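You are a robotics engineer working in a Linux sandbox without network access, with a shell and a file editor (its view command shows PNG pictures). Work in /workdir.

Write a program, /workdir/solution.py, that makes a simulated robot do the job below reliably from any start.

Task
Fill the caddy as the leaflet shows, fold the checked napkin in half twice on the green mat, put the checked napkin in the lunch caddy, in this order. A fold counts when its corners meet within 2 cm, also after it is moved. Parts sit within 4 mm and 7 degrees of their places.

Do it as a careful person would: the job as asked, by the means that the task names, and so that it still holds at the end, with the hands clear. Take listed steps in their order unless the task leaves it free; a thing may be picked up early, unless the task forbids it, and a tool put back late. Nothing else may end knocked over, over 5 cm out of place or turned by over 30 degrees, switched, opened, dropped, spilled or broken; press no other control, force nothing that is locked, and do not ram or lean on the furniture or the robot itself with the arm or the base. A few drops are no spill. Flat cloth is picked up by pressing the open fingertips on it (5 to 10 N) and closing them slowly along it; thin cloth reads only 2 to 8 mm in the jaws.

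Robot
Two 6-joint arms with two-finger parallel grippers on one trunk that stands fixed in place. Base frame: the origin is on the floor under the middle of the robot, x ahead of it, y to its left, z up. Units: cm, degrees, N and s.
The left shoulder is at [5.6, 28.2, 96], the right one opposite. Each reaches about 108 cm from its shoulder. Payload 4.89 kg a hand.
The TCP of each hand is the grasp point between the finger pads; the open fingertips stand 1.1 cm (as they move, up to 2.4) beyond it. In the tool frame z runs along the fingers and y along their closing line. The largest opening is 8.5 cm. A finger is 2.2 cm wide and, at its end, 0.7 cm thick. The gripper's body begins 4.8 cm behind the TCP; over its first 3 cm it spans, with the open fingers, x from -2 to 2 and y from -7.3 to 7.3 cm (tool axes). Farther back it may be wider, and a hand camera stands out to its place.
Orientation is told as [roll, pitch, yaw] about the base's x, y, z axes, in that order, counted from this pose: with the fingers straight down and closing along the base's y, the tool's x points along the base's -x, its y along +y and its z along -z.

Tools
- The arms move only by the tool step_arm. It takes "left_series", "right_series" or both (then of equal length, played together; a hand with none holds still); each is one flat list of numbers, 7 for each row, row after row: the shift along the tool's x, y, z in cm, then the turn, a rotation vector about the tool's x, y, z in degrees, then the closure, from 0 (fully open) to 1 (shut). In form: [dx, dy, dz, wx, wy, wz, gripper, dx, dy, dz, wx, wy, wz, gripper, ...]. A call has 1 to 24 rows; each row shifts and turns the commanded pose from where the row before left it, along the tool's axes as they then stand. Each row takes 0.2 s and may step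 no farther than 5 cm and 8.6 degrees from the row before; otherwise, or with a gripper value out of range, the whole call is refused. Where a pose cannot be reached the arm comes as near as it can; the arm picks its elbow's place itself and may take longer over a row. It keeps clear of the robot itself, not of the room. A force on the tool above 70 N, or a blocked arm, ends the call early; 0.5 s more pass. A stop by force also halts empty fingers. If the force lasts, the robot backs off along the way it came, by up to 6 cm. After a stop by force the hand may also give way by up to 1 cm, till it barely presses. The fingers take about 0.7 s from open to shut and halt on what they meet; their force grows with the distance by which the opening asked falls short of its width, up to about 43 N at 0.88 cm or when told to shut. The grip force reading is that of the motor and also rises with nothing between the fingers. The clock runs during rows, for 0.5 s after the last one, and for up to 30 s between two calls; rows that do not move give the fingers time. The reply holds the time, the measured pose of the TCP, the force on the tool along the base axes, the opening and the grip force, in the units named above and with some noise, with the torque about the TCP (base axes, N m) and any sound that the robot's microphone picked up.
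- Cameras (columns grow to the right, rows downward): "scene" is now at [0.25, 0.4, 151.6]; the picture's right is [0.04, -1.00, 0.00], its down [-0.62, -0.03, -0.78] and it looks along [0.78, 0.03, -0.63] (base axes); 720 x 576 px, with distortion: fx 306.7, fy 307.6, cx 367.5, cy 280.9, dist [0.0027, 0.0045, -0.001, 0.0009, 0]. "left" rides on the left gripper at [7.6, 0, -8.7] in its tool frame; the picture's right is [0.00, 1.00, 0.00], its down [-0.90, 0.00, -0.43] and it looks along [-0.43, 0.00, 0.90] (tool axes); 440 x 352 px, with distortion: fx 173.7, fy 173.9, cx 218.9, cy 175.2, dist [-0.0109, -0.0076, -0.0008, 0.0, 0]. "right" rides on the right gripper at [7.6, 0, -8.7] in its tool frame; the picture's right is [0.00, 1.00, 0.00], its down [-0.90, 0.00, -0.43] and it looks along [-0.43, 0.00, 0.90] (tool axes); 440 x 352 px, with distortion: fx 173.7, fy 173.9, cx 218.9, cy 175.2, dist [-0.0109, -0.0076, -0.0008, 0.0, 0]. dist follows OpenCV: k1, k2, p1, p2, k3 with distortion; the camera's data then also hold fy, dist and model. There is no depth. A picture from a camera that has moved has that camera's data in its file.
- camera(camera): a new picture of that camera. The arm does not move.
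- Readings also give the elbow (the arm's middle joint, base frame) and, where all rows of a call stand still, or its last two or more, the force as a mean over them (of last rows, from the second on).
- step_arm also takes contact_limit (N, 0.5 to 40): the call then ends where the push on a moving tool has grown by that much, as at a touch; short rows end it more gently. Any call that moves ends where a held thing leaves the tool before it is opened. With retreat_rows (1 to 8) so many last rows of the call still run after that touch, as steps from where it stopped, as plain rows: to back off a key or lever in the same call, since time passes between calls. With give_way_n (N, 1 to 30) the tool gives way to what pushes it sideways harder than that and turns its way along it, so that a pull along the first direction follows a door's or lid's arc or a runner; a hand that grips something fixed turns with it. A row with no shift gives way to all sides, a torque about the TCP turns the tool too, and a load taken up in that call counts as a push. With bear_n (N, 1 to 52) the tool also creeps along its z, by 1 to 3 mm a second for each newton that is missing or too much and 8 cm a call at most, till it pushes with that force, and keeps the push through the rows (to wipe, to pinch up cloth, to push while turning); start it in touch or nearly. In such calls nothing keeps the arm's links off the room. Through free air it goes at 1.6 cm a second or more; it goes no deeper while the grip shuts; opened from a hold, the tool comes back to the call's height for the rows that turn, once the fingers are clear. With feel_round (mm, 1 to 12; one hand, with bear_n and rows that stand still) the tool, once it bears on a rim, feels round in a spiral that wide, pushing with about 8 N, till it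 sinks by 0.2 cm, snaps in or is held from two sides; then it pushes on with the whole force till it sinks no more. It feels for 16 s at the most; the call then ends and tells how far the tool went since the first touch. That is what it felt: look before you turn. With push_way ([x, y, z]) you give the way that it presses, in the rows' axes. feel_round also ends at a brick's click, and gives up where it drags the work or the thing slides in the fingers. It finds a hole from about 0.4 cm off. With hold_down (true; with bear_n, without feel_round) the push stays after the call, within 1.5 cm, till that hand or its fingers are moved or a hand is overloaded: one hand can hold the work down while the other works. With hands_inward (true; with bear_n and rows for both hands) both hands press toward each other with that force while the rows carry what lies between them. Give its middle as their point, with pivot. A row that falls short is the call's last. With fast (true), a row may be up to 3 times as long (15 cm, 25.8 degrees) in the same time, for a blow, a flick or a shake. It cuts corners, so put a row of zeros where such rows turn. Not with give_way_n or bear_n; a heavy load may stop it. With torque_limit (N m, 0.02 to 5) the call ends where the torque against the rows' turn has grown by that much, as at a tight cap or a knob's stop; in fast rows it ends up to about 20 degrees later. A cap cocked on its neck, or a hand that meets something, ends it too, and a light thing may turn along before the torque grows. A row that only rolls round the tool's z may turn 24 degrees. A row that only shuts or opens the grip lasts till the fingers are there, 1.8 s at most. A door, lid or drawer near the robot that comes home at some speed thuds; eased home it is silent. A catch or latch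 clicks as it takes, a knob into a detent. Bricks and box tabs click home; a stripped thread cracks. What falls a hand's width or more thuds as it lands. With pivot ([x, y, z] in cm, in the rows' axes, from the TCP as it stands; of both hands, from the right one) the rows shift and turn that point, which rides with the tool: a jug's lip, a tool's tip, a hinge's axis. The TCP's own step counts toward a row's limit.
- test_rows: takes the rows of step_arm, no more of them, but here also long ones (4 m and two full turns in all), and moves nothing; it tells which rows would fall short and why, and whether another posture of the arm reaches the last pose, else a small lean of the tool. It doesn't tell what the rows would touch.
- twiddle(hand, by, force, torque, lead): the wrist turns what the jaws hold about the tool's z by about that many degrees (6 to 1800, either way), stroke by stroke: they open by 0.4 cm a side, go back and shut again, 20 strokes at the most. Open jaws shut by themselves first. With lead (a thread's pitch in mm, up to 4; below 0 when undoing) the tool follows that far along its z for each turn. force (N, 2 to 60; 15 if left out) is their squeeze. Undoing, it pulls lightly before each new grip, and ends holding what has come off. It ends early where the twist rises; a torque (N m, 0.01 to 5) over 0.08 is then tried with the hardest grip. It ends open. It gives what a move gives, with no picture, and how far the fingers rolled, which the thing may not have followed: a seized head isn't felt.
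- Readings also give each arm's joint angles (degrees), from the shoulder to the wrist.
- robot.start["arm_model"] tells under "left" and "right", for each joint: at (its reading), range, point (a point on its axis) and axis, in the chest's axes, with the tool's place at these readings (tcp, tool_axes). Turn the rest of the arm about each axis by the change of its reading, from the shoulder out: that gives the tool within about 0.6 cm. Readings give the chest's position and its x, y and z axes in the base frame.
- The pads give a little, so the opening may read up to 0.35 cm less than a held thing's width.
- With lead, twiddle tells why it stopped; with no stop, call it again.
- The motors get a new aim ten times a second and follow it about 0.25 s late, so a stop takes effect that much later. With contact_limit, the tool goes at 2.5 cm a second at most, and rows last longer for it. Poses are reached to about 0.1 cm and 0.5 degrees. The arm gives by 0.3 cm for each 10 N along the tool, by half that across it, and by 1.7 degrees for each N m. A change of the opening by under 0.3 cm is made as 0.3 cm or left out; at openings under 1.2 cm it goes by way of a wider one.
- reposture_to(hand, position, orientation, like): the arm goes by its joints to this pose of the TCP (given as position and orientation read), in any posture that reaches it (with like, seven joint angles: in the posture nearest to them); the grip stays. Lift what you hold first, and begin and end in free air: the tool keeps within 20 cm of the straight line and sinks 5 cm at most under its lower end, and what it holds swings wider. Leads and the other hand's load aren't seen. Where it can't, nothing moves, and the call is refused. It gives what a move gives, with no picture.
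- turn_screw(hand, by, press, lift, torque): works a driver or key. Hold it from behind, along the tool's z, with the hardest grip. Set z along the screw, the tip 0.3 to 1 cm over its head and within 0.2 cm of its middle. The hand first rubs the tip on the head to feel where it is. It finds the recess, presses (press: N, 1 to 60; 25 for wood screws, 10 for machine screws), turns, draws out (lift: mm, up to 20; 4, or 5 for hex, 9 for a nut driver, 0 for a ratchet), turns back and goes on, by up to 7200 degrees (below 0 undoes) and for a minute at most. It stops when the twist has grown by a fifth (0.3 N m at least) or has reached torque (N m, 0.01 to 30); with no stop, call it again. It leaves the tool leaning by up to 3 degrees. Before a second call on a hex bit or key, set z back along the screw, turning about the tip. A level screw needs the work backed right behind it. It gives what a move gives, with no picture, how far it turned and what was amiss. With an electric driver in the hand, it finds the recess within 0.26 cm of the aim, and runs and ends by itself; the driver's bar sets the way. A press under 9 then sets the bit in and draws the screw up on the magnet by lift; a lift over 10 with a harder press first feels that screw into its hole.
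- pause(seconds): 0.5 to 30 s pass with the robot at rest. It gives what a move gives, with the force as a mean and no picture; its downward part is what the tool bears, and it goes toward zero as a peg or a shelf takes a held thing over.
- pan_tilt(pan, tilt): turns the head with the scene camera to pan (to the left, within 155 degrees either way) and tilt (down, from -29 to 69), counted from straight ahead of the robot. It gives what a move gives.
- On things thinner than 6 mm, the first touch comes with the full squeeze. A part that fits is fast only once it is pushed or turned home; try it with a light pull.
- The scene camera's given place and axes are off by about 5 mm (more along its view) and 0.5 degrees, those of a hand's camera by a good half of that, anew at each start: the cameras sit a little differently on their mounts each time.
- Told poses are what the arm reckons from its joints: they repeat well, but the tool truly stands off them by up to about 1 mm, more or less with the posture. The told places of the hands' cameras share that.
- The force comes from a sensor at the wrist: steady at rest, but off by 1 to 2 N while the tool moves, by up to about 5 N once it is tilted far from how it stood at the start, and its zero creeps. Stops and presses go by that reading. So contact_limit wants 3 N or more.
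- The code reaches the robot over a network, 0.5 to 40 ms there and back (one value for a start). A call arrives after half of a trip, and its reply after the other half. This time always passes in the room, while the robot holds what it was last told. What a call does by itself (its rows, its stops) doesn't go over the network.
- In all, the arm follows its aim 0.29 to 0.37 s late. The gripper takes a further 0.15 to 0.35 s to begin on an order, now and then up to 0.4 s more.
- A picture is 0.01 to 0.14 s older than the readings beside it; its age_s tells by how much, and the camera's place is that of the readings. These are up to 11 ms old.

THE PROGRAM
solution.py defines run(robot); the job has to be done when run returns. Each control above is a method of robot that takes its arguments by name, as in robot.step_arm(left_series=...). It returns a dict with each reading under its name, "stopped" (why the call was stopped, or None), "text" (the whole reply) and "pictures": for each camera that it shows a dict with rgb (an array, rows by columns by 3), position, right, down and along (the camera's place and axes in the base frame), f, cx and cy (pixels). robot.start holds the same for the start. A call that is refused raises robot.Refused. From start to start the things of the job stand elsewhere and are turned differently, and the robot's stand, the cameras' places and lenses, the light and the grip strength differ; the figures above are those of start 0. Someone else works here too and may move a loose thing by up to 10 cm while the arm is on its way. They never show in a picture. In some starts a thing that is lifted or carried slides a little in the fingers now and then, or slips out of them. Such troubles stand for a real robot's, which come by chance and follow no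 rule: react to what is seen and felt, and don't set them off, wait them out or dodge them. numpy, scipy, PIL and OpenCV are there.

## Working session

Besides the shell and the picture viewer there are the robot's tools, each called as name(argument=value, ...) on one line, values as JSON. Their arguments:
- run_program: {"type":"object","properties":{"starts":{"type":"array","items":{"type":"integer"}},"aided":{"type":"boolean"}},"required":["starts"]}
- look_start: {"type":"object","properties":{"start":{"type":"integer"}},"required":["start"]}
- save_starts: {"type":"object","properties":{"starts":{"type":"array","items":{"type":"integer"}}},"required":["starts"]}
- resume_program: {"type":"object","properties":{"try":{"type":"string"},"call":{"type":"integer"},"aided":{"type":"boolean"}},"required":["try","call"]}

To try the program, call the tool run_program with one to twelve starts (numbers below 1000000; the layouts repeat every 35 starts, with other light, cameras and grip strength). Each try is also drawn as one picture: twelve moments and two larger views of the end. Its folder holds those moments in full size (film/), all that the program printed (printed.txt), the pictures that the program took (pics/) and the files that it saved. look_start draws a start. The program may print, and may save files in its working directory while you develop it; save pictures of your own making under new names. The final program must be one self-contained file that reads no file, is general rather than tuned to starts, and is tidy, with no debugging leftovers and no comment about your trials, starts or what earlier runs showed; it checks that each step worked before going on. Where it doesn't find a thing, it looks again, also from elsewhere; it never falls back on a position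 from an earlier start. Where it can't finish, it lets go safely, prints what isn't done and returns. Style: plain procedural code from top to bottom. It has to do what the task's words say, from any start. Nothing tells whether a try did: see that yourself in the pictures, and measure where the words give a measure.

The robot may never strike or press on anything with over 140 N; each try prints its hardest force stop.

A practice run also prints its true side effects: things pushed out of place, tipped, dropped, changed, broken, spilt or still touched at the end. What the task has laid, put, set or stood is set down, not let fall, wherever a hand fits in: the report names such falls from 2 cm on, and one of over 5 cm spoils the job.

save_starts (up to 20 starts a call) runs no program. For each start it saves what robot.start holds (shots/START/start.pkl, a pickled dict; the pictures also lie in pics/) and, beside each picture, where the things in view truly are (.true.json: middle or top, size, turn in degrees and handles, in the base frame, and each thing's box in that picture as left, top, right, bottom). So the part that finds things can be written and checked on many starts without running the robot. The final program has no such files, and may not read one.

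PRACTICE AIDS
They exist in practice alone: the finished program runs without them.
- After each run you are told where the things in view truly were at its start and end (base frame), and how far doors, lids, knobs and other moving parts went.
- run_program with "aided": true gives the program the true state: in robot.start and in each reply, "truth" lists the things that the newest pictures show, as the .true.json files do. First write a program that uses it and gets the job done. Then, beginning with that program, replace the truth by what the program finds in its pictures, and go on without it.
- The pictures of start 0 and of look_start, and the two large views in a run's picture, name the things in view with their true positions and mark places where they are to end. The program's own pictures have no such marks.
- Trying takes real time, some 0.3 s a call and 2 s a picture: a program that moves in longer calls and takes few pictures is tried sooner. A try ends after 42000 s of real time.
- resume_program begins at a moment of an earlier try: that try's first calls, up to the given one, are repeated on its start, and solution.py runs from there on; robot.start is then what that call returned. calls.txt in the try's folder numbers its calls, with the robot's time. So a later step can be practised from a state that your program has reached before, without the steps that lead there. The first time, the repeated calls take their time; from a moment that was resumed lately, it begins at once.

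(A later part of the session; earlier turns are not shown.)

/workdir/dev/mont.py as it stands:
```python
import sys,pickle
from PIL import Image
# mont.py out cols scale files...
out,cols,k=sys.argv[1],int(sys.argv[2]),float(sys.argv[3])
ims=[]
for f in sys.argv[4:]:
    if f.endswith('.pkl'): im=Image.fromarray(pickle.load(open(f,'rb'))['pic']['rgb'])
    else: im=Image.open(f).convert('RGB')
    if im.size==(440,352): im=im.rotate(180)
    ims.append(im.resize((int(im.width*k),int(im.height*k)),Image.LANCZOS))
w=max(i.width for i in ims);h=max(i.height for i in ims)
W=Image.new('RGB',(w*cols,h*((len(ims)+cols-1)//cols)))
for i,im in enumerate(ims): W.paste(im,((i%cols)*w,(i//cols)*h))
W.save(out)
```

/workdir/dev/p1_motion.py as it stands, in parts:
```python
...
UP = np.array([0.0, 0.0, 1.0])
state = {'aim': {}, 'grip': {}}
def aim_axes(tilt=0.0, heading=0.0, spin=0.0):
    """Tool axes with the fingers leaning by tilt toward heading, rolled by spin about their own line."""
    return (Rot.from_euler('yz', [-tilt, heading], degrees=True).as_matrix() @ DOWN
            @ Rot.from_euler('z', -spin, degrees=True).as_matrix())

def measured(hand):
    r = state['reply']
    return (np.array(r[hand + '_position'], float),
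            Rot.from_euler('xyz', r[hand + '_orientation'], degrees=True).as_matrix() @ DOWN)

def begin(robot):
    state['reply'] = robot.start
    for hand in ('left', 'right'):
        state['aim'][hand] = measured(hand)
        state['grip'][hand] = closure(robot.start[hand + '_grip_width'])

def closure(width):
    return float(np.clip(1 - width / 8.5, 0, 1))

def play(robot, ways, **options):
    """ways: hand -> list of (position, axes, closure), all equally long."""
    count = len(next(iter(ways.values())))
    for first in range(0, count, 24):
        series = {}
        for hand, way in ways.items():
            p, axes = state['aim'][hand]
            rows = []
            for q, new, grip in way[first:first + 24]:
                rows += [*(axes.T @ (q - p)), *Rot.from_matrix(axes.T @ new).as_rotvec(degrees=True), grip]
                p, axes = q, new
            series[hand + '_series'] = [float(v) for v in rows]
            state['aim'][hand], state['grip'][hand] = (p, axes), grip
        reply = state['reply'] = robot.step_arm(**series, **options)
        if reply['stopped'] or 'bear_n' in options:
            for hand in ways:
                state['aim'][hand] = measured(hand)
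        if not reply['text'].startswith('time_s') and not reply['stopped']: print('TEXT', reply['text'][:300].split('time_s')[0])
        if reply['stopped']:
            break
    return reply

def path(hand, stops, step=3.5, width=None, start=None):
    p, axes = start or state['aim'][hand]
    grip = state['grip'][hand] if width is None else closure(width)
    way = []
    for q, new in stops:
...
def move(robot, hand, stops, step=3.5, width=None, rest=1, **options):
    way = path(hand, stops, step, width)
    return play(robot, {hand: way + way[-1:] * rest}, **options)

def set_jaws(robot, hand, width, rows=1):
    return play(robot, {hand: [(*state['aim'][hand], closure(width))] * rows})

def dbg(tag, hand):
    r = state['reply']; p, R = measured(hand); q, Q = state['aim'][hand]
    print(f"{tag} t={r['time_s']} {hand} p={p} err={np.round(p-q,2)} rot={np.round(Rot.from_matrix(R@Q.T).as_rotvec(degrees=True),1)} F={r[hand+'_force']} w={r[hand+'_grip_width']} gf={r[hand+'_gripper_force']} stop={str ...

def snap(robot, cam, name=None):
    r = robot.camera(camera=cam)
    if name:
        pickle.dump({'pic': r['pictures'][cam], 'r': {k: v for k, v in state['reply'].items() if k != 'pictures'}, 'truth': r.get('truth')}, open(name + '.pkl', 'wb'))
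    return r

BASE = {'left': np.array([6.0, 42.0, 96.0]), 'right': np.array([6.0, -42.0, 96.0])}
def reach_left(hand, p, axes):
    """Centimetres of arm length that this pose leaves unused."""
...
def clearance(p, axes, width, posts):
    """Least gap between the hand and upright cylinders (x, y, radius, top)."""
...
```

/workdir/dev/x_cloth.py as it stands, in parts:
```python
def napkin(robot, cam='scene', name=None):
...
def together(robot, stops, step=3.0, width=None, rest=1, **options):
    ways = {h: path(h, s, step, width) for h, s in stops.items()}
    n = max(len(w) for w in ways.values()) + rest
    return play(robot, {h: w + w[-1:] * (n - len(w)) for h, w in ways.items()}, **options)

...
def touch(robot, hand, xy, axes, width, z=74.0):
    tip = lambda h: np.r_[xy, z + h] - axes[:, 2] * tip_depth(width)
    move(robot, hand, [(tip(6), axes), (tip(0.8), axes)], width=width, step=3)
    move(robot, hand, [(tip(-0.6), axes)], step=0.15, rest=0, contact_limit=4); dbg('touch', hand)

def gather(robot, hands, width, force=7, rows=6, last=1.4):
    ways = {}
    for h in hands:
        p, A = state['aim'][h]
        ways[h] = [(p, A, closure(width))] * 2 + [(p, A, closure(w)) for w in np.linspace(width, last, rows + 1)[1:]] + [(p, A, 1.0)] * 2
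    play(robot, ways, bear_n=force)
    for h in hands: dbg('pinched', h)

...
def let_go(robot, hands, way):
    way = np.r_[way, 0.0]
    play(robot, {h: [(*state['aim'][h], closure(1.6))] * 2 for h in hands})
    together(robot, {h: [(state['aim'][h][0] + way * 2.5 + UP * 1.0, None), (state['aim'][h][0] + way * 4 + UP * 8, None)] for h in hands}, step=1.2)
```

View /workdir/dev/b.png

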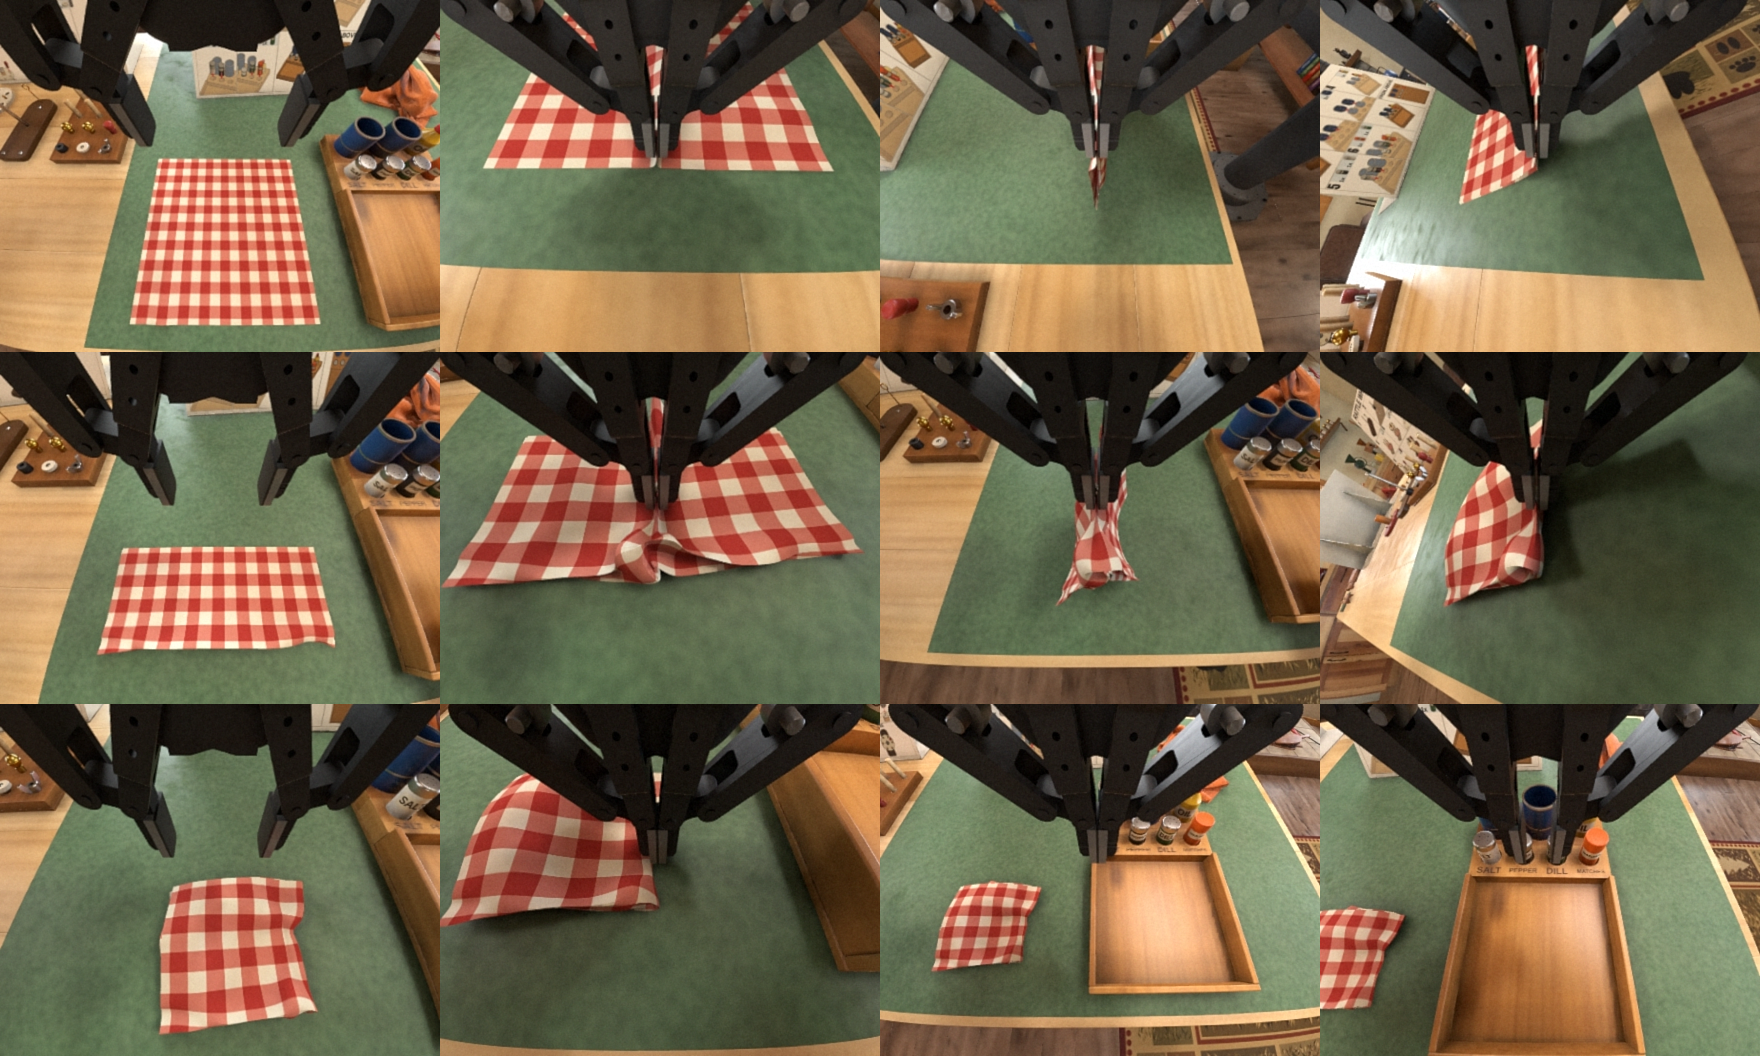

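```bash
cd /workdir; grep TEXT runs/011_start0/printed.txt; sed -n 131,178p runs/011_start0/calls.txt | grep camera | tr '\n' ';'; python3 - <<'E'
s=open('dev/x_cloth.py').read()
s+='''
def lay2(robot, tips, way, hang, lean=40, lean0=15, extra=7.0, z=74.0, low=1.2, n=18, tag=None):
    """tips: hand -> (x, y) where the fingertips end."""
    way = np.r_[way, 0.0]
    axis = np.cross(way, UP)
    ways = {}
    for h, xy in tips.items():
        A = state['aim'][h][1]
        stops = []
        for t in np.linspace(0, 1, n + 1):
            B = Rot.from_rotvec(axis * np.radians(-lean0 - (lean - lean0) * t)).as_matrix() @ A
            tip = np.r_[xy, z + low] - way * (hang + extra) * (1 - t) + UP * (hang + 0.7 - low) * (1 - t)
            stops.append((tip - B[:, 2] * 2.4, B))
        print('reach', h, min(reach_left(h, *s) for s in stops))
        ways[h] = stops
    sync(robot, {h: s[0] for h, s in ways.items()}, step=1.5, rest=2)
    together(robot, {h: s[1:] for h, s in ways.items()}, step=2.5, rest=1)
    for h in tips: dbg('laid', h)

def sync(robot, goals, step=1.5, rest=1):
    n = max(len(path(h, [g], step)) for h, g in goals.items())
    ways = {}
    for h, (q, Q) in goals.items():
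        p, A = state['aim'][h]
        w = Rot.from_matrix(A.T @ Q).as_rotvec()
        ways[h] = [(p + (q - p) * t, A @ Rot.from_rotvec(w * t).as_matrix(), state['grip'][h]) for t in np.r_[np.arange(1, n + 1) / n, [1] * rest]]
    return play(robot, ways)

def spots(robot, cam, name):
    """Corners of the red and white outline seen by a hand camera, on the mat."""
    pic = robot.camera(camera=cam)['pictures'][cam]
    X, Y = np.meshgrid(np.arange(58, 100, 0.1), np.arange(0, 42, 0.1), indexing='ij')
    d = np.stack([X, Y, X * 0 + 74.4], -1) - pic['position']
    u = pic['cx'] + pic['f'] * (d @ pic['right']) / (d @ pic['along']); v = pic['cy'] + pic['fy'] * (d @ pic['down']) / (d @ pic['along'])
    im = cv2.remap(pic['rgb'], u.astype(np.float32), v.astype(np.float32), cv2.INTER_LINEAR).astype(float)
    m = ((im[..., 0] > im[..., 1] * 1.0) & (im[..., 0] > 70)).astype(np.uint8)
    m = cv2.morphologyEx(m, cv2.MORPH_CLOSE, np.ones((5, 5))); m = cv2.morphologyEx(m, cv2.MORPH_OPEN, np.ones((15, 15)))
    n, lab, st, _ = cv2.connectedComponentsWithStats(m)
    m = lab == 1 + st[1:, 4].argmax()
    box = cv2.boxPoints(cv2.minAreaRect(np.c_[X[m], Y[m]].astype(np.float32)))
    print('  box', name, np.round(box, 1).tolist())
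    return box.astype(float)
'''
open('dev/x_cloth.py','w').write(s)
E
cat > dev/x_run.py <<'E'

def run(robot):
    begin(robot)
    W2, W3 = 4.5, 5.0
    touch(robot, 'left', [72, 21.2], aim_axes(), 8.5)
    p = state['aim']['left'][0]
    move(robot, 'left', [(p + [6, -1, 0], aim_axes(0, -90))], step=1.5, bear_n=5)
    p = state['aim']['left'][0]
    move(robot, 'left', [(p + [0, 0, 8], None), ([84, 21, 96], aim_axes())])
    c = napkin(robot, 'left', 'a0'); b = spots(robot, 'left', 'a0')
    b = b[np.argsort(b[:, 1])]
    mr, ml = b[:2].mean(0), b[2:].mean(0)
    mr = (c[:, :2].mean(0) + mr) / 2
    u = (ml - mr) / np.linalg.norm(ml - mr)
    hd = np.degrees(np.arctan2(u[1], u[0]))
    L, R = aim_axes(12, hd - 180), aim_axes(12, hd)
    together(robot, {'left': [(np.r_[ml, 88], L)], 'right': [(np.r_[mr, 86], R)]}, width=W2)
    touch(robot, 'left', ml - 1.8 * u, L, W2)
    touch(robot, 'right', mr + 1.8 * u, R, W2)
    gather(robot, ['left', 'right'], W2, rows=5)
    napkin(robot, 'left', 'a1'); napkin(robot, 'right', 'a2')
    pl, pr = state['aim']['left'][0], state['aim']['right'][0]
    together(robot, {'left': [(pl + [0, 0, 15], L)], 'right': [(pr + [0, 0, 15], R)]}, step=1.5)
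    napkin(robot, 'right', 'a3')
    lay2(robot, {'left': [67, (ml - 1.8 * u)[1]], 'right': [67, (mr + 1.8 * u)[1]]}, [-1, 0], 13.2)
    napkin(robot, 'right', 'a4')
    let_go(robot, ['left', 'right'], [-1, 0])
    move(robot, 'right', [([70, -12, 92], aim_axes(40, 75))], width=6)
    move(robot, 'left', [([78, 20, 90], aim_axes())], width=8.5)
    c = napkin(robot, 'left', 'a5'); b = spots(robot, 'left', 'a5')
    move(robot, 'left', [([74, 42, 90], aim_axes(40, -80))], width=8.5)
    m = b[np.argsort(b[:, 0])][:2].mean(0) + [2.0, 0]
    touch(robot, 'right', m, aim_axes(0, 90), W3)
    gather(robot, ['right'], W3, rows=5)
    napkin(robot, 'right', 'a6')
    pr = state['aim']['right'][0]
    move(robot, 'right', [(pr + [4, 0, 8], None), (pr + [6, 0, 19], None)], step=1.5)
    napkin(robot, 'right', 'a7'); napkin(robot, 'left', 'a8')
    move(robot, 'right', [([80, -13, pr[2] + 19], None)], step=2)
    lay2(robot, {'right': [69, -13]}, [-1, 0], 12.5, z=74.6, lean=20, lean0=20, extra=1.5)
    napkin(robot, 'right', 'a9')
    play(robot, {'right': [(*state['aim']['right'], closure(1.8))] * 2})
    p = state['aim']['right'][0]
    move(robot, 'right', [(p + [-1, 0, 2], None), (p + [-1, 0, 8], None), ([80, -13, 93], aim_axes())], step=2)
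    napkin(robot, 'right', 'b1')
E
cat dev/p1_motion.py dev/x_cloth.py dev/x_run.py > solution.py
```

```text
135 207.5 s camera;143 228.4 s camera;145 231.3 s camera;148 237.5 s camera;152 245.2 s camera;156 252.3 s camera;158 255.2 s camera;161 261.6 s camera;165 267.2 s camera;170 279.2 s camera;172 284.5 s camera;177 295.3 s camera;
```

resume_program(try="runs/011_start0", call=151, aided=true)

```text
start 0: the program ran to its end; ended at 327 s after 40 calls; force stops 0; side effects: none; picture: runs/012_start0/film.png
truly, at the start (base frame, cm): salt shaker middle [66.1, 3.3, 77.3], turned -88.0 degrees; pepper shaker middle [88.8, 4.0, 77.3], turned -79.0 degrees; dill shaker middle [79.5, 11.4, 77.3], turned -102.0 degrees; match safe middle [69.6, -37.5, 77.8], turned -98.0 degrees; oil bottle middle [78.8, -32.0, 78.8], turned -109.0 degrees; enamel cup middle [69.9, 12.7, 76.5], turned -92.0 degrees; enamel cup middle [75.6, 3.9, 76.5], turned -85.0 degrees; enamel cup middle [70.4, -30.5, 76.5], turned -74.0 degrees; enamel cup middle [80.6, -39.9, 76.5], turned -93.0 degrees; checked napkin middle [92.0, 28.9, 74.0], its own corners [[77.0, 43.8, 74.2], [77.0, 14.0, 74.0], [107.0, 13.9, 74.0], [107.0, 44.0, 74.0]], 100% lying open; green mat top [102.5, -1.5, 74.0], turned -90.0 degrees; lunch caddy top [74.2, -13.0, 74.6], turned -90.0 degrees; lunch caddy middle [80.5, -13.0, 76.0], turned -90.0 degrees; wing nut middle [94.0, 47.0, 76.9], turned -10.0 degrees
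truly, at the end (base frame, cm): salt shaker middle [85.8, -4.9, 77.9], turned -118.0 degrees; pepper shaker middle [85.8, -10.2, 77.9], turned -89.0 degrees; dill shaker middle [85.8, -15.7, 77.9], turned -102.0 degrees; match safe middle [85.8, -21.0, 78.4], turned -98.0 degrees; oil bottle middle [91.8, -20.3, 79.4], turned -108.0 degrees; enamel cup middle [91.8, -5.6, 77.1], turned -91.0 degrees; enamel cup middle [91.7, -5.6, 81.2], turned -130.0 degrees; enamel cup middle [91.7, -13.0, 81.2], turned -83.0 degrees; enamel cup middle [91.8, -13.0, 77.1], turned -98.0 degrees; checked napkin middle [71.4, -12.5, 75.2], its own corners [[78.6, -18.2, 74.6], [78.6, -18.5, 74.6], [78.3, -19.3, 74.8], [77.4, -18.7, 75.5]], 19% lying open; green mat top [102.5, -1.5, 74.0], turned -90.0 degrees; lunch caddy top [71.5, -13.1, 74.6], turned -90.0 degrees; lunch caddy middle [77.8, -13.1, 76.0], turned -90.0 degrees; wing nut middle [94.0, 47.0, 76.9], turned -10.0 degrees; crank handle middle [99.0, 46.9, 77.5], turned 180.0 degrees; brass bell middle [99.0, 52.0, 77.4], turned 180.0 degrees
ged
pinched t=272.3 left p=[78.97 25.92 76.63] err=[0. 0. 0.] rot=[0. 0. 0.] F=[0.8, 0.5, 7.1] w=0.2 gf=42.7 stop=None
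pinched t=272.3 right p=[78.86 14.49 76.65] err=[0. 0. 0.] rot=[0. 0. 0.] F=[-1.1, -0.6, 7.6] w=0.2 gf=42.6 stop=None
  napkin a1 [[91.1, 13.3, 74.0], [65.6, 13.1, 74.0], [65.4, 13.0, 74.1], [91.0, 13.4, 74.1]] top 75.6 open 0.4 pairs 0.2 0.2 all 25.7
  napkin a2 [[91.1, 13.3, 74.0], [65.6, 13.1, 74.0], [65.4, 13.0, 74.1], [91.0, 13.4, 74.1]] top 75.6 open 0.4 pairs 0.2 0.2 all 25.7
  napkin a3 [[80.1, 13.7, 76.3], [77.4, 13.3, 75.3], [77.5, 13.0, 75.9], [80.2, 14.2, 76.6]] top 90.2 open 0.1 pairs 0.6 0.7 all 3.2
reach left 15.64487960991346
reach right 0.5989026739065793
laid t=282.0 left p=[65.43 25.92 76.7 ] err=[-0.06  0.01 -0.3 ] rot=[-0.   0.5  0.1] F=[0.8, 0.0, -1.0] w=0.2 gf=42.9 stop=None
laid t=282.0 right p=[65.58 14.29 76.49] err=[ 0.09 -0.02 -0.51] rot=[ 0.1  0.2 -0.1] F=[0.9, -1.3, -1.5] w=0.2 gf=42.4 stop=None
  napkin a4 [[79.6, 13.9, 74.1], [80.4, 14.6, 74.0], [79.6, 13.8, 74.0], [79.3, 14.1, 74.2]] top 75.9 open 0.21 pairs 0.4 1.1 all 1.2
  napkin a5 [[79.6, 13.9, 74.1], [80.3, 14.6, 74.0], [79.6, 13.7, 74.0], [79.3, 14.1, 74.2]] top 75.8 open 0.22 pairs 0.4 1.1 all 1.1
  box a5 [[64.19999694824219, 26.899999618530273], [65.4000015258789, 12.5], [80.19999694824219, 13.800000190734863], [79.0, 28.100000381469727]]
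touch t=301.2 right p=[66.87 19.65 76.26] err=[0. 0. 0.] rot=[0. 0. 0.] F=[-0.2, -0.6, 0.9] w=5.01 gf=0.4 stop=stopped in row 5 (right hand): the force on the tool changed
pinched t=305.0 right p=[66.93 19.66 76.56] err=[0. 0. 0.] rot=[0. 0. 0.] F=[1.7, -0.9, 6.5] w=0.2 gf=42.7 stop=None
  napkin a6 [[77.0, 14.2, 74.2], [77.7, 14.9, 74.0], [76.9, 14.0, 74.0], [76.6, 14.3, 74.2]] top 76.2 open 0.18 pairs 0.4 1.2 all 1.3
  napkin a7 [[73.6, 14.4, 78.7], [72.9, 14.5, 77.9], [72.2, 13.7, 78.4], [73.7, 14.4, 79.5]] top 91.5 open 0.06 pairs 0.8 1.2 all 2.0
  napkin a8 [[73.6, 14.4, 78.7], [72.9, 14.5, 77.9], [72.2, 13.7, 78.4], [73.7, 14.4, 79.5]] top 91.5 open 0.06 pairs 0.8 1.2 all 2.0
reach right 17.21540551364427
laid t=319.1 right p=[ 68.49 -12.87  76.96] err=[ 0.32  0.14 -1.09] rot=[ 0.4 -3.4 -0.1] F=[20.1, 1.7, 50.2] w=0.2 gf=42.5 stop=None
  napkin a9 [[80.1, -18.0, 74.6], [80.1, -18.3, 74.6], [79.8, -19.1, 74.9], [78.9, -18.5, 75.5]] top 77.3 open 0.19 pairs 1.6 0.9 all 1.6
  napkin b1 [[78.6, -18.2, 74.6], [78.6, -18.5, 74.6], [78.3, -19.3, 74.8], [77.4, -18.7, 75.5]] top 77.2 open 0.19 pairs 1.6 0.9 all 1.6
```

```bash
cd /workdir; R=$(ls -d runs/* | tail -1); head -12 $R/printed.txt; python3 dev/mont.py dev/b.png 4 1 $R/[ab]*.pkl
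```

```text
touch t=249.7 left p=[72.16 21.12 75.25] err=[0. 0. 0.] rot=[0. 0. 0.] F=[-0.4, -0.3, 1.4] w=8.51 gf=0.8 stop=stopped in row 9 (left hand): the force on the tool changed 
  napkin a0 [[93.4, 13.6, 74.0], [63.4, 12.8, 74.0], [63.2, 12.7, 74.1], [93.2, 13.4, 74.0]] top 75.7 open 0.47 pairs 0.3 0.2 all 30.2
  box a0 [[65.0999984741211, 26.799999237060547], [65.5, 12.5], [93.30000305175781, 13.300000190734863], [92.80000305175781, 27.700000762939453]]
touch t=263.9 left p=[78.9  25.97 76.43] err=[0. 0. 0.] rot=[0. 0. 0.] F=[-0.5, 0.7, 1.4] w=4.51 gf=0.0 stop=stopped in row 5 (left hand): the force on the tool changed 
touch t=267.6 right p=[78.87 14.38 76.45] err=[0. 0. 0.] rot=[0. 0. 0.] F=[0.1, 0.1, 0.6] w=4.51 gf=0.3 stop=stopped in row 7 (right hand): the force on the tool changed
pinched t=272.3 left p=[78.97 25.92 76.63] err=[0. 0. 0.] rot=[0. 0. 0.] F=[0.8, 0.5, 7.1] w=0.2 gf=42.7 stop=None
pinched t=272.3 right p=[78.86 14.49 76.65] err=[0. 0. 0.] rot=[0. 0. 0.] F=[-1.1, -0.6, 7.6] w=0.2 gf=42.6 stop=None
  napkin a1 [[91.1, 13.3, 74.0], [65.6, 13.1, 74.0], [65.4, 13.0, 74.1], [91.0, 13.4, 74.1]] top 75.6 open 0.4 pairs 0.2 0.2 all 25.7
  napkin a2 [[91.1, 13.3, 74.0], [65.6, 13.1, 74.0], [65.4, 13.0, 74.1], [91.0, 13.4, 74.1]] top 75.6 open 0.4 pairs 0.2 0.2 all 25.7
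  napkin a3 [[80.1, 13.7, 76.3], [77.4, 13.3, 75.3], [77.5, 13.0, 75.9], [80.2, 14.2, 76.6]] top 90.2 open 0.1 pairs 0.6 0.7 all 3.2
reach left 15.64487960991346
reach right 0.5989026739065793
```

View /workdir/dev/b.png

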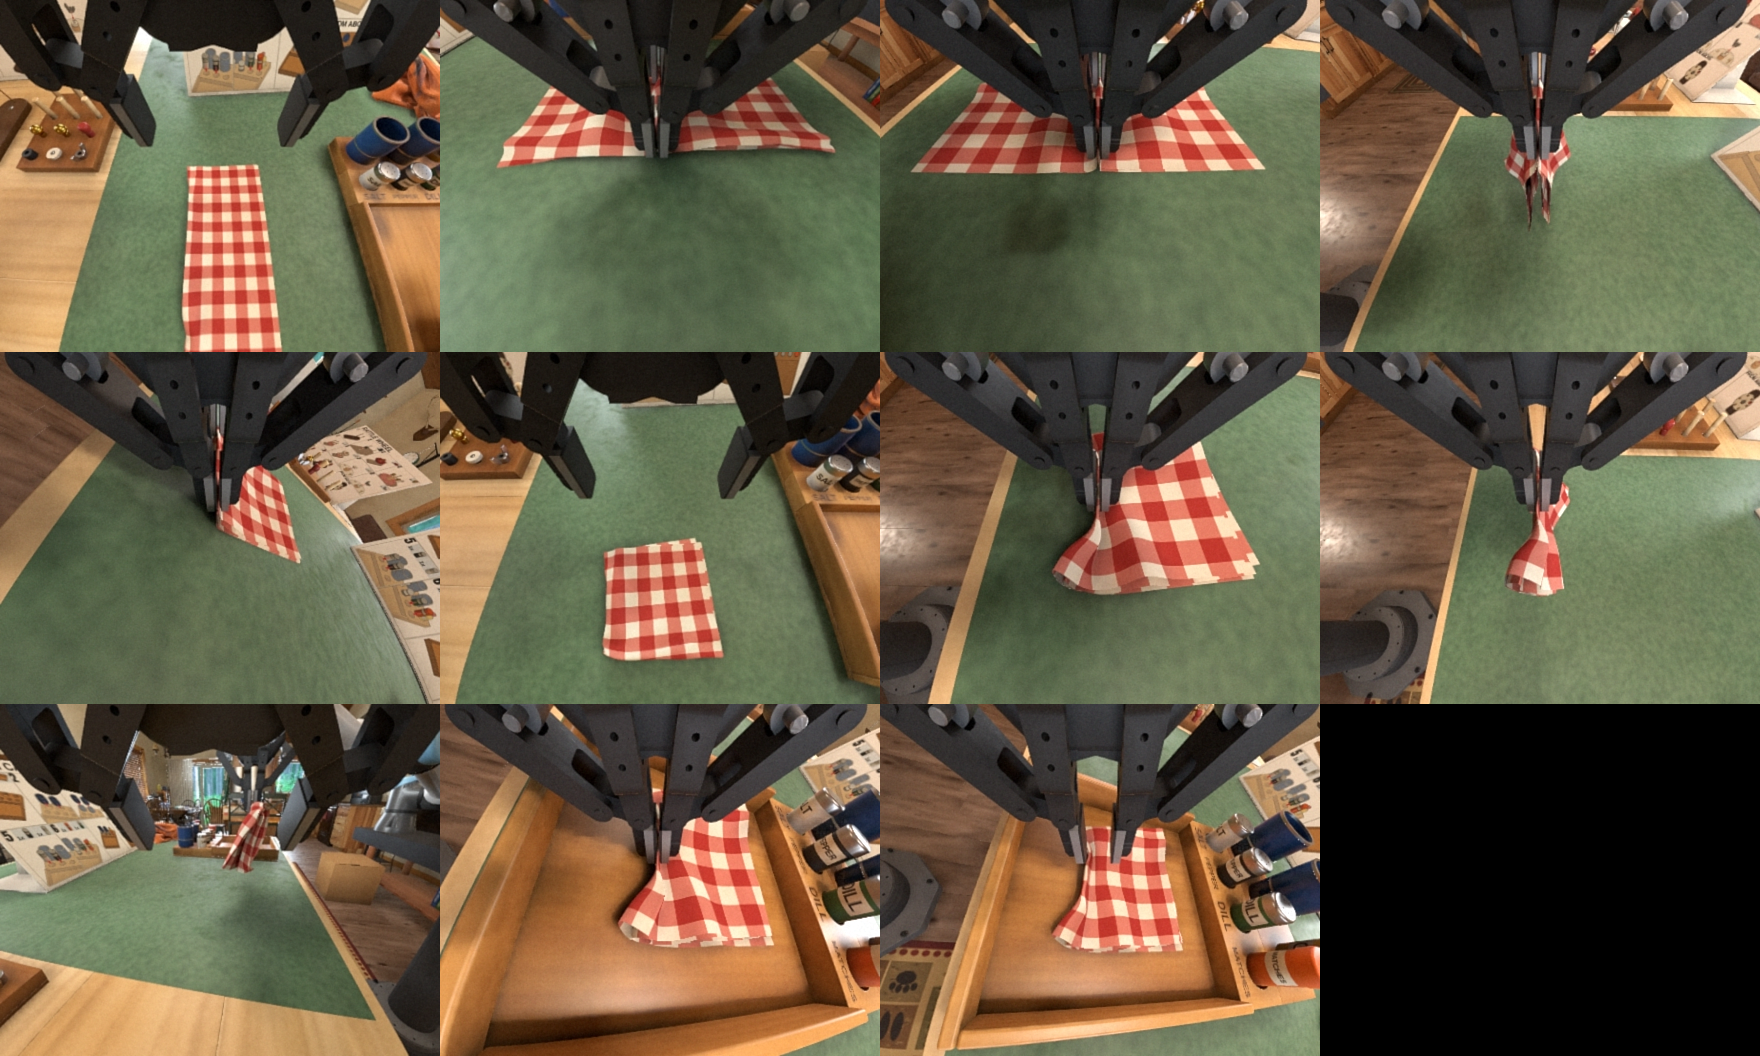

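```bash
cd /workdir; python3 - <<'E'
s=open('dev/p1_motion.py').read()
a=s.index("        if reply['stopped'] or 'bear_n' in options:"); b=s.index("    return reply")
s=s[:a]+"""        for hand in ways:
            miss = np.linalg.norm(measured(hand)[0] - state['aim'][hand][0])
            at_rest = first + 24 >= count and count > 1 and np.allclose(ways[hand][-1][0], ways[hand][-2][0])
            if reply['stopped'] or 'bear_n' in options or (at_rest and miss > 0.3):
                if not reply['stopped'] and 'bear_n' not in options and miss > 0.7: print('MISS', hand, miss, [l for l in reply['text'].split('\\n') if ': [' not in l])
                state['aim'][hand] = measured(hand)
        if reply['stopped']:
            if 'as much as was asked' not in reply['stopped']: print('STOP', reply['time_s'], reply['stopped'])
            break
"""+s[b:]
s+='''
def reachable(hand, p, tilt, heading):
    p = np.array(p, float)
    inward = (BASE[hand] - p) * [1, 1, 0]
    while reach_left(hand, p, aim_axes(tilt, heading)) < 1.0:
        p = p + inward / np.linalg.norm(inward)
    return p, aim_axes(tilt, heading)

def things(r):
    tr = r['truth']
    return tr['things'] if isinstance(tr, dict) else tr
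'''
open('dev/p1_motion.py','w').write(s)
E
cat > dev/x_fill.py <<'E'

SIZE = {'cup': (2.7, 5.0), 'oil': (2.0, 9.7), 'salt': (1.56, 6.7), 'pepper': (1.56, 6.7), 'dill': (1.56, 6.7), 'match': (1.63, 7.6)}
HOLD = {'cup': 4.9, 'oil': 6.6, 'salt': 5.6, 'pepper': 5.6, 'dill': 5.6, 'match': 6.6}
STEPS = [('cup', 14, 7.38, 0), ('cup', 14, 0, 0), ('cup', 14, 7.38, 1), ('cup', 14, 0, 1), ('oil', 14, -7.38, 0),
         ('salt', 7.92, 8.08, 0), ('pepper', 7.92, 2.69, 0), ('dill', 7.92, -2.69, 0), ('match', 7.92, -8.08, 0)]

def kind_of(name):
    if 'shaker' in name or name in ('match safe', 'oil bottle', 'enamel cup'):
        for k in SIZE:
            if k in name: return k

def fill(robot):
    H = 'right'
    cad = [np.array(t['top']) + [6.3, 0.0, 0] for t in things(robot.start) if t['name'] == 'lunch caddy' and 'top' in t][0]
    parts = [dict(kind=kind_of(t['name']), p=np.array(t['centre'][:2])) for t in things(robot.start) if kind_of(t['name']) and 'centre' in t]
    cx, cy = cad[:2]
    def update(r):
        seen = [t for t in things(r) if kind_of(t['name']) and t['centre'][2] < 74.1 + SIZE[kind_of(t['name'])][1] / 2]
        ch = False
        for t in seen:
            if all(np.linalg.norm(o['p'] - t['centre'][:2]) > 0.3 for o in parts):
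                lost = [o for o in parts if o['kind'] == kind_of(t['name']) and all(np.linalg.norm(o['p'] - u['centre'][:2]) > 0.3 for u in seen)]
                if lost:
                    o = min(lost, key=lambda o: np.linalg.norm(o['p'] - t['centre'][:2]))
                    print('MOVED', state['reply']['time_s'], o, t, measured(H)[0]); o['p'] = np.array(t['centre'][:2]); ch = True
        for t in things(r):
            if t['name'] == 'lunch caddy' and 'top' in t and np.linalg.norm(np.array(t['top']) + [6.3, 0, 0] - cad) > 0.15:
                print('CADDY MOVED', state['reply']['time_s'], t); cad[:] = np.array(t['top']) + [6.3, 0, 0]
        return ch
    together(robot, {'left': [([58, 50, 104], None)], 'right': [([55, -38, 104], None)]})
    update(snap(robot, 'scene', 's0'))
    views = [((-6, 0, 102), 5, 0), ((6, 0, 94), 18, 0), ((9, -7, 91), 25, -55), ((10, 0, 89), 38, 5), ((8, 6, 91), 25, 70),
             ((-5, 19, 97), 22, 45), ((-5, 21, 97), 25, -5), ((-3, -21, 97), 15, 30), ((-3, -21, 97), 20, -25)]
    for i, (d, tilt, hd) in enumerate(views):
        move(robot, H, [reachable(H, [cx + d[0], cy + d[1], d[2]], tilt, hd)], rest=2, step=4.5)
        update(snap(robot, H, f'v{i}'))
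    placed = []
    for n, (kind, hx, hy, level) in enumerate(STEPS):
        rad, tall = SIZE[kind]
        for again in range(4):
            walls = [(cad[0] + x, cad[1] + y, 0.5, 78) for x in np.arange(-17, 4.5, 1) for y in (-10.8, 10.8)]
            walls += [(cad[0] - 17, cad[1] + y, 0.5, 78) for y in np.arange(-10, 11, 1)]
            goal = np.array([cad[0] + hx, cad[1] + hy + 0.03, 74.6 + 4.1 * level + HOLD[kind]])
            best = None
            for tilt in (20, 26, 32, 38):
                opts = []
                for hd in range(-50, 70, 5):
                    A = aim_axes(tilt, hd)
                    if min(reach_left(H, goal, A), reach_left(H, goal + UP * 11, A)) < 0.8: continue
                    c = clearance(goal, A, 2 * rad + 0.9, walls + [q for q in placed if np.hypot(q[0] - goal[0], q[1] - goal[1]) > 1])
                    opts.append((min(c, 1.2) - abs(hd - 10) * 0.002, hd))
                if not opts: continue
                cp, hp = max(opts)
                for part in parts:
                    if part['kind'] != kind: continue
                    posts = walls + placed + [(*o['p'], SIZE[o['kind']][0], 74 + SIZE[o['kind']][1]) for o in parts if o is not part]
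                    g = np.r_[part['p'], 74 + HOLD[kind]]
                    for hd in range(-80, 110, 5):
                        A = aim_axes(tilt, hd)
                        if min(reach_left(H, g, A), reach_left(H, g + UP * 11, A)) < 0.8: continue
                        c = clearance(g, A, min(2 * rad + 1.8, 8.5), posts)
                        sc = min(cp, c, 1.2) + 0.2 * min(c, 2) - abs(hd - hp) * 0.002 - tilt * 0.002
                        if best is None or sc > best[0]: best = (sc, tilt, hd, hp, part, g, c, cp)
            sc, tilt, hd, hp, part, g, c, cp = best
            print('plan', kind, tilt, hd, hp, g, round(c, 2), round(cp, 2))
            A, B = aim_axes(tilt, hd), aim_axes(tilt, hp)
            move(robot, H, [(g + UP * 11, A)], width=min(2 * rad + 1.8, 8.5), rest=2, step=4.5)
            if update(snap(robot, H, f'pre{n}_{again}')): continue
            move(robot, H, [(g, A)], step=2, rest=2)
            if update(snap(robot, H, f'at{n}_{again}')):
                move(robot, H, [(g + UP * 11, A)]); continue
            break
        parts = [o for o in parts if o is not part]
        set_jaws(robot, H, 2 * rad - 0.7)
        def held(tag):
            r = snap(robot, H, f'{tag}{n}'); p = measured(H)[0]
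            ts = [t for t in things(r) if kind_of(t['name']) == kind]
            t = min(ts, key=lambda t: np.linalg.norm(t['centre'] - p)) if ts else None
            d = np.array(t['centre']) - p + UP * (HOLD[kind] - tall / 2) if t else np.ones(3) * 99
            if np.linalg.norm(d) > 0.2 or t['tilt'] > 1: print('SLID', tag, n, np.round(d, 2), t, state['reply']['right_grip_width'], state['reply']['time_s'])
            return d
        move(robot, H, [(g + UP * 11, A)], step=2, rest=2)
        d = held('lift')
        top = goal.copy(); top[2] = max(g[2] + 11, goal[2] + 4)
        if np.linalg.norm(d) < 3:
            move(robot, H, [(top, B)], step=3, rest=2)
            d = held('top')
        depth = 0.9 if level else 2.2
        if np.linalg.norm(d) < 3:
            goal -= d * (np.abs(d) > 0.15)
            move(robot, H, [(goal + UP * (depth + 0.8), B)], step=2, rest=2)
            d = held('over')
        if np.linalg.norm(d) >= 3:
            robot.pause(seconds=2); move(robot, H, [(measured(H)[0] * [1, 1, 0] + [-4, 0, 96], None)], width=8.5)
            print('LOST', [t for t in things(snap(robot, H, 'lost')) if kind_of(t['name']) == kind]); return None
        r = move(robot, H, [(goal - UP * 0.4, B)], step=0.25, rest=0, contact_limit=5)
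        if measured(H)[0][2] - goal[2] > 0.3: dbg('SHORT', H)
        set_jaws(robot, H, 2 * rad + 0.9)
        move(robot, H, [(top, B)], step=2.5, rest=2)
        update(snap(robot, H, f'post{n}'))
        placed.append((cad[0] + hx, cad[1] + hy, rad, 74.6 + 4.1 * level + tall))
    move(robot, H, [([68, cy - 8, 98], aim_axes(10, 45))], width=8.5)
    return cad
E
cat > dev/x_run.py <<'E'

def look(robot, centre, name, back=13, z=96):
    move(robot, 'right', [reachable('right', [centre[0] - back * 0.35, centre[1] - back * 0.3, z], 18, 50)], width=8.5, rest=2)
    return napkin(robot, 'right', name)

def halve(robot, ml, mr, W, splay, end_x, tag, extra):
    u = (ml - mr) / np.linalg.norm(ml - mr)
    hd = np.degrees(np.arctan2(u[1], u[0]))
    L, R = aim_axes(splay[0], hd - 180), aim_axes(splay[1], hd)
    ml, mr = ml - 1.8 * u, mr + 1.8 * u
    move(robot, 'right', [(np.r_[mr - 3 * u, 84], R)], width=W)
    move(robot, 'left', [(np.r_[ml + 3 * u, 84], L)], width=W)
    touch(robot, 'left', ml, L, W); touch(robot, 'right', mr, R, W)
    gather(robot, ['left', 'right'], W, rows=5)
    napkin(robot, 'right', tag + 'p')
    lean = Rot.from_rotvec(np.radians(-20) * np.r_[u, 0]).as_matrix()
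    sync(robot, {h: (state['aim'][h][0] + UP * 14.5, lean @ state['aim'][h][1]) for h in ('left', 'right')}, rest=2)
    napkin(robot, 'right', tag + 'h')
    return ml, mr

def run(robot):
    begin(robot)
    cad = fill(robot)
    if cad is None: return
    cx, cy = cad[:2]
    move(robot, 'left', [reachable('left', [88, cy + 42, 98], 20, 0)], rest=2)
    c = napkin(robot, 'left', 'n0')
    e = (c[0] - c[1])[:2]; yaw = np.degrees(np.arctan2(e[1], e[0])) - 90
    m = (c[0] + c[1])[:2] / 2; m += (c.mean(0)[:2] - m) / 15 * 2.5
    touch(robot, 'left', m, aim_axes(0, yaw), 8.5)
    napkin(robot, 'left', 'n1')
    p = state['aim']['left'][0]
    move(robot, 'left', [([cx - 15, cy + 31, p[2]], aim_axes())], step=1.5, bear_n=5)
    p = state['aim']['left'][0]
    move(robot, 'left', [(p + [0, 0, 8], None), ([70, cy + 58, 92], aim_axes(0, -90))])
    c = look(robot, [cx - 2.5, cy + 31], 'n2')
    ml, mr = halve(robot, (c[0] + c[3])[:2] / 2, (c[1] + c[2])[:2] / 2, 4.5, (0, 12), 0, 'n3', 0)
    lay2(robot, {'left': [cx - 13, ml[1]], 'right': [cx - 13, mr[1]]}, [-1, 0], 13.2, lean=20, lean0=0, extra=5)
    let_go(robot, ['left', 'right'], [-1, 0])
    move(robot, 'left', [([70, cy + 58, 92], aim_axes(0, -90))], width=8.5)
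    c = look(robot, [cx - 8, cy + 31], 'n4')
    move(robot, 'right', [([66, cy + 4, 92], aim_axes(10, 80))])
    touch(robot, 'left', c.mean(0)[:2] - [7, 0], aim_axes(), 8.5)
    p = state['aim']['left'][0]
    move(robot, 'left', [([cx - 2.5, cy + 28, p[2]], aim_axes(0, -90))], step=1.5, bear_n=5)
    p = state['aim']['left'][0]
    move(robot, 'left', [(p + [0, 0, 8], None), ([70, cy + 58, 92], aim_axes(0, -90))])
    c = look(robot, [cx - 2.5, cy + 28], 'n5')
    e = ((c[0] + c[3]) - (c[1] + c[2]))[:2]; e /= np.linalg.norm(e)
    mr = c.mean(0)[:2] + e * 0.3
    ml, mr = halve(robot, mr + np.array([-e[1], e[0]]) * 14.4, mr, 4.5, (12, 12), 0, 'n6', 0)
    lay2(robot, {'left': [cx - 13, ml[1]], 'right': [cx - 13, mr[1]]}, [-1, 0], 13.2, lean=20, lean0=0, extra=7)
    let_go(robot, ['left', 'right'], [-1, 0])
    move(robot, 'left', [([70, cy + 58, 92], aim_axes(0, -90))], width=8.5)
    c = look(robot, [cx - 8, cy + 28], 'n7')
    mr = c.mean(0)[:2] + [-14.4 + 2.0, 0]
    ml, mr = halve(robot, mr + [0, 14.2], mr, 4.5, (12, 12), 0, 'n8', 0)
    sync(robot, {h: (state['aim'][h][0] + UP * 4, state['aim'][h][1]) for h in ('left', 'right')})
    d = np.r_[np.array([cx, cy]) - (ml + mr) / 2, 0]
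    sync(robot, {h: (state['aim'][h][0] + d, state['aim'][h][1]) for h in ('left', 'right')}, step=2.5, rest=2)
    napkin(robot, 'right', 'n9')
    lay2(robot, {'left': [cx - 11.5, cy + 5.3], 'right': [cx - 11.5, cy - 5.3]}, [-1, 0], 12.5, z=74.6, lean=0, lean0=0, extra=1.0)
    napkin(robot, 'right', 'na')
    play(robot, {h: [(*state['aim'][h], closure(1.8))] * 2 for h in ('left', 'right')})
    together(robot, {h: [(state['aim'][h][0] + [-1, 0, 2], None), (state['aim'][h][0] + [-1, 0, 10], None)] for h in ('left', 'right')}, step=1.5)
    move(robot, 'left', [([66, cy + 40, 96], aim_axes(0, -45))], width=8.5)
    look(robot, [cx - 6, cy], 'nb', z=92)
E
cat dev/p1_motion.py dev/x_cloth.py dev/x_fill.py dev/x_run.py > solution.py
```

```text
(no output)
```

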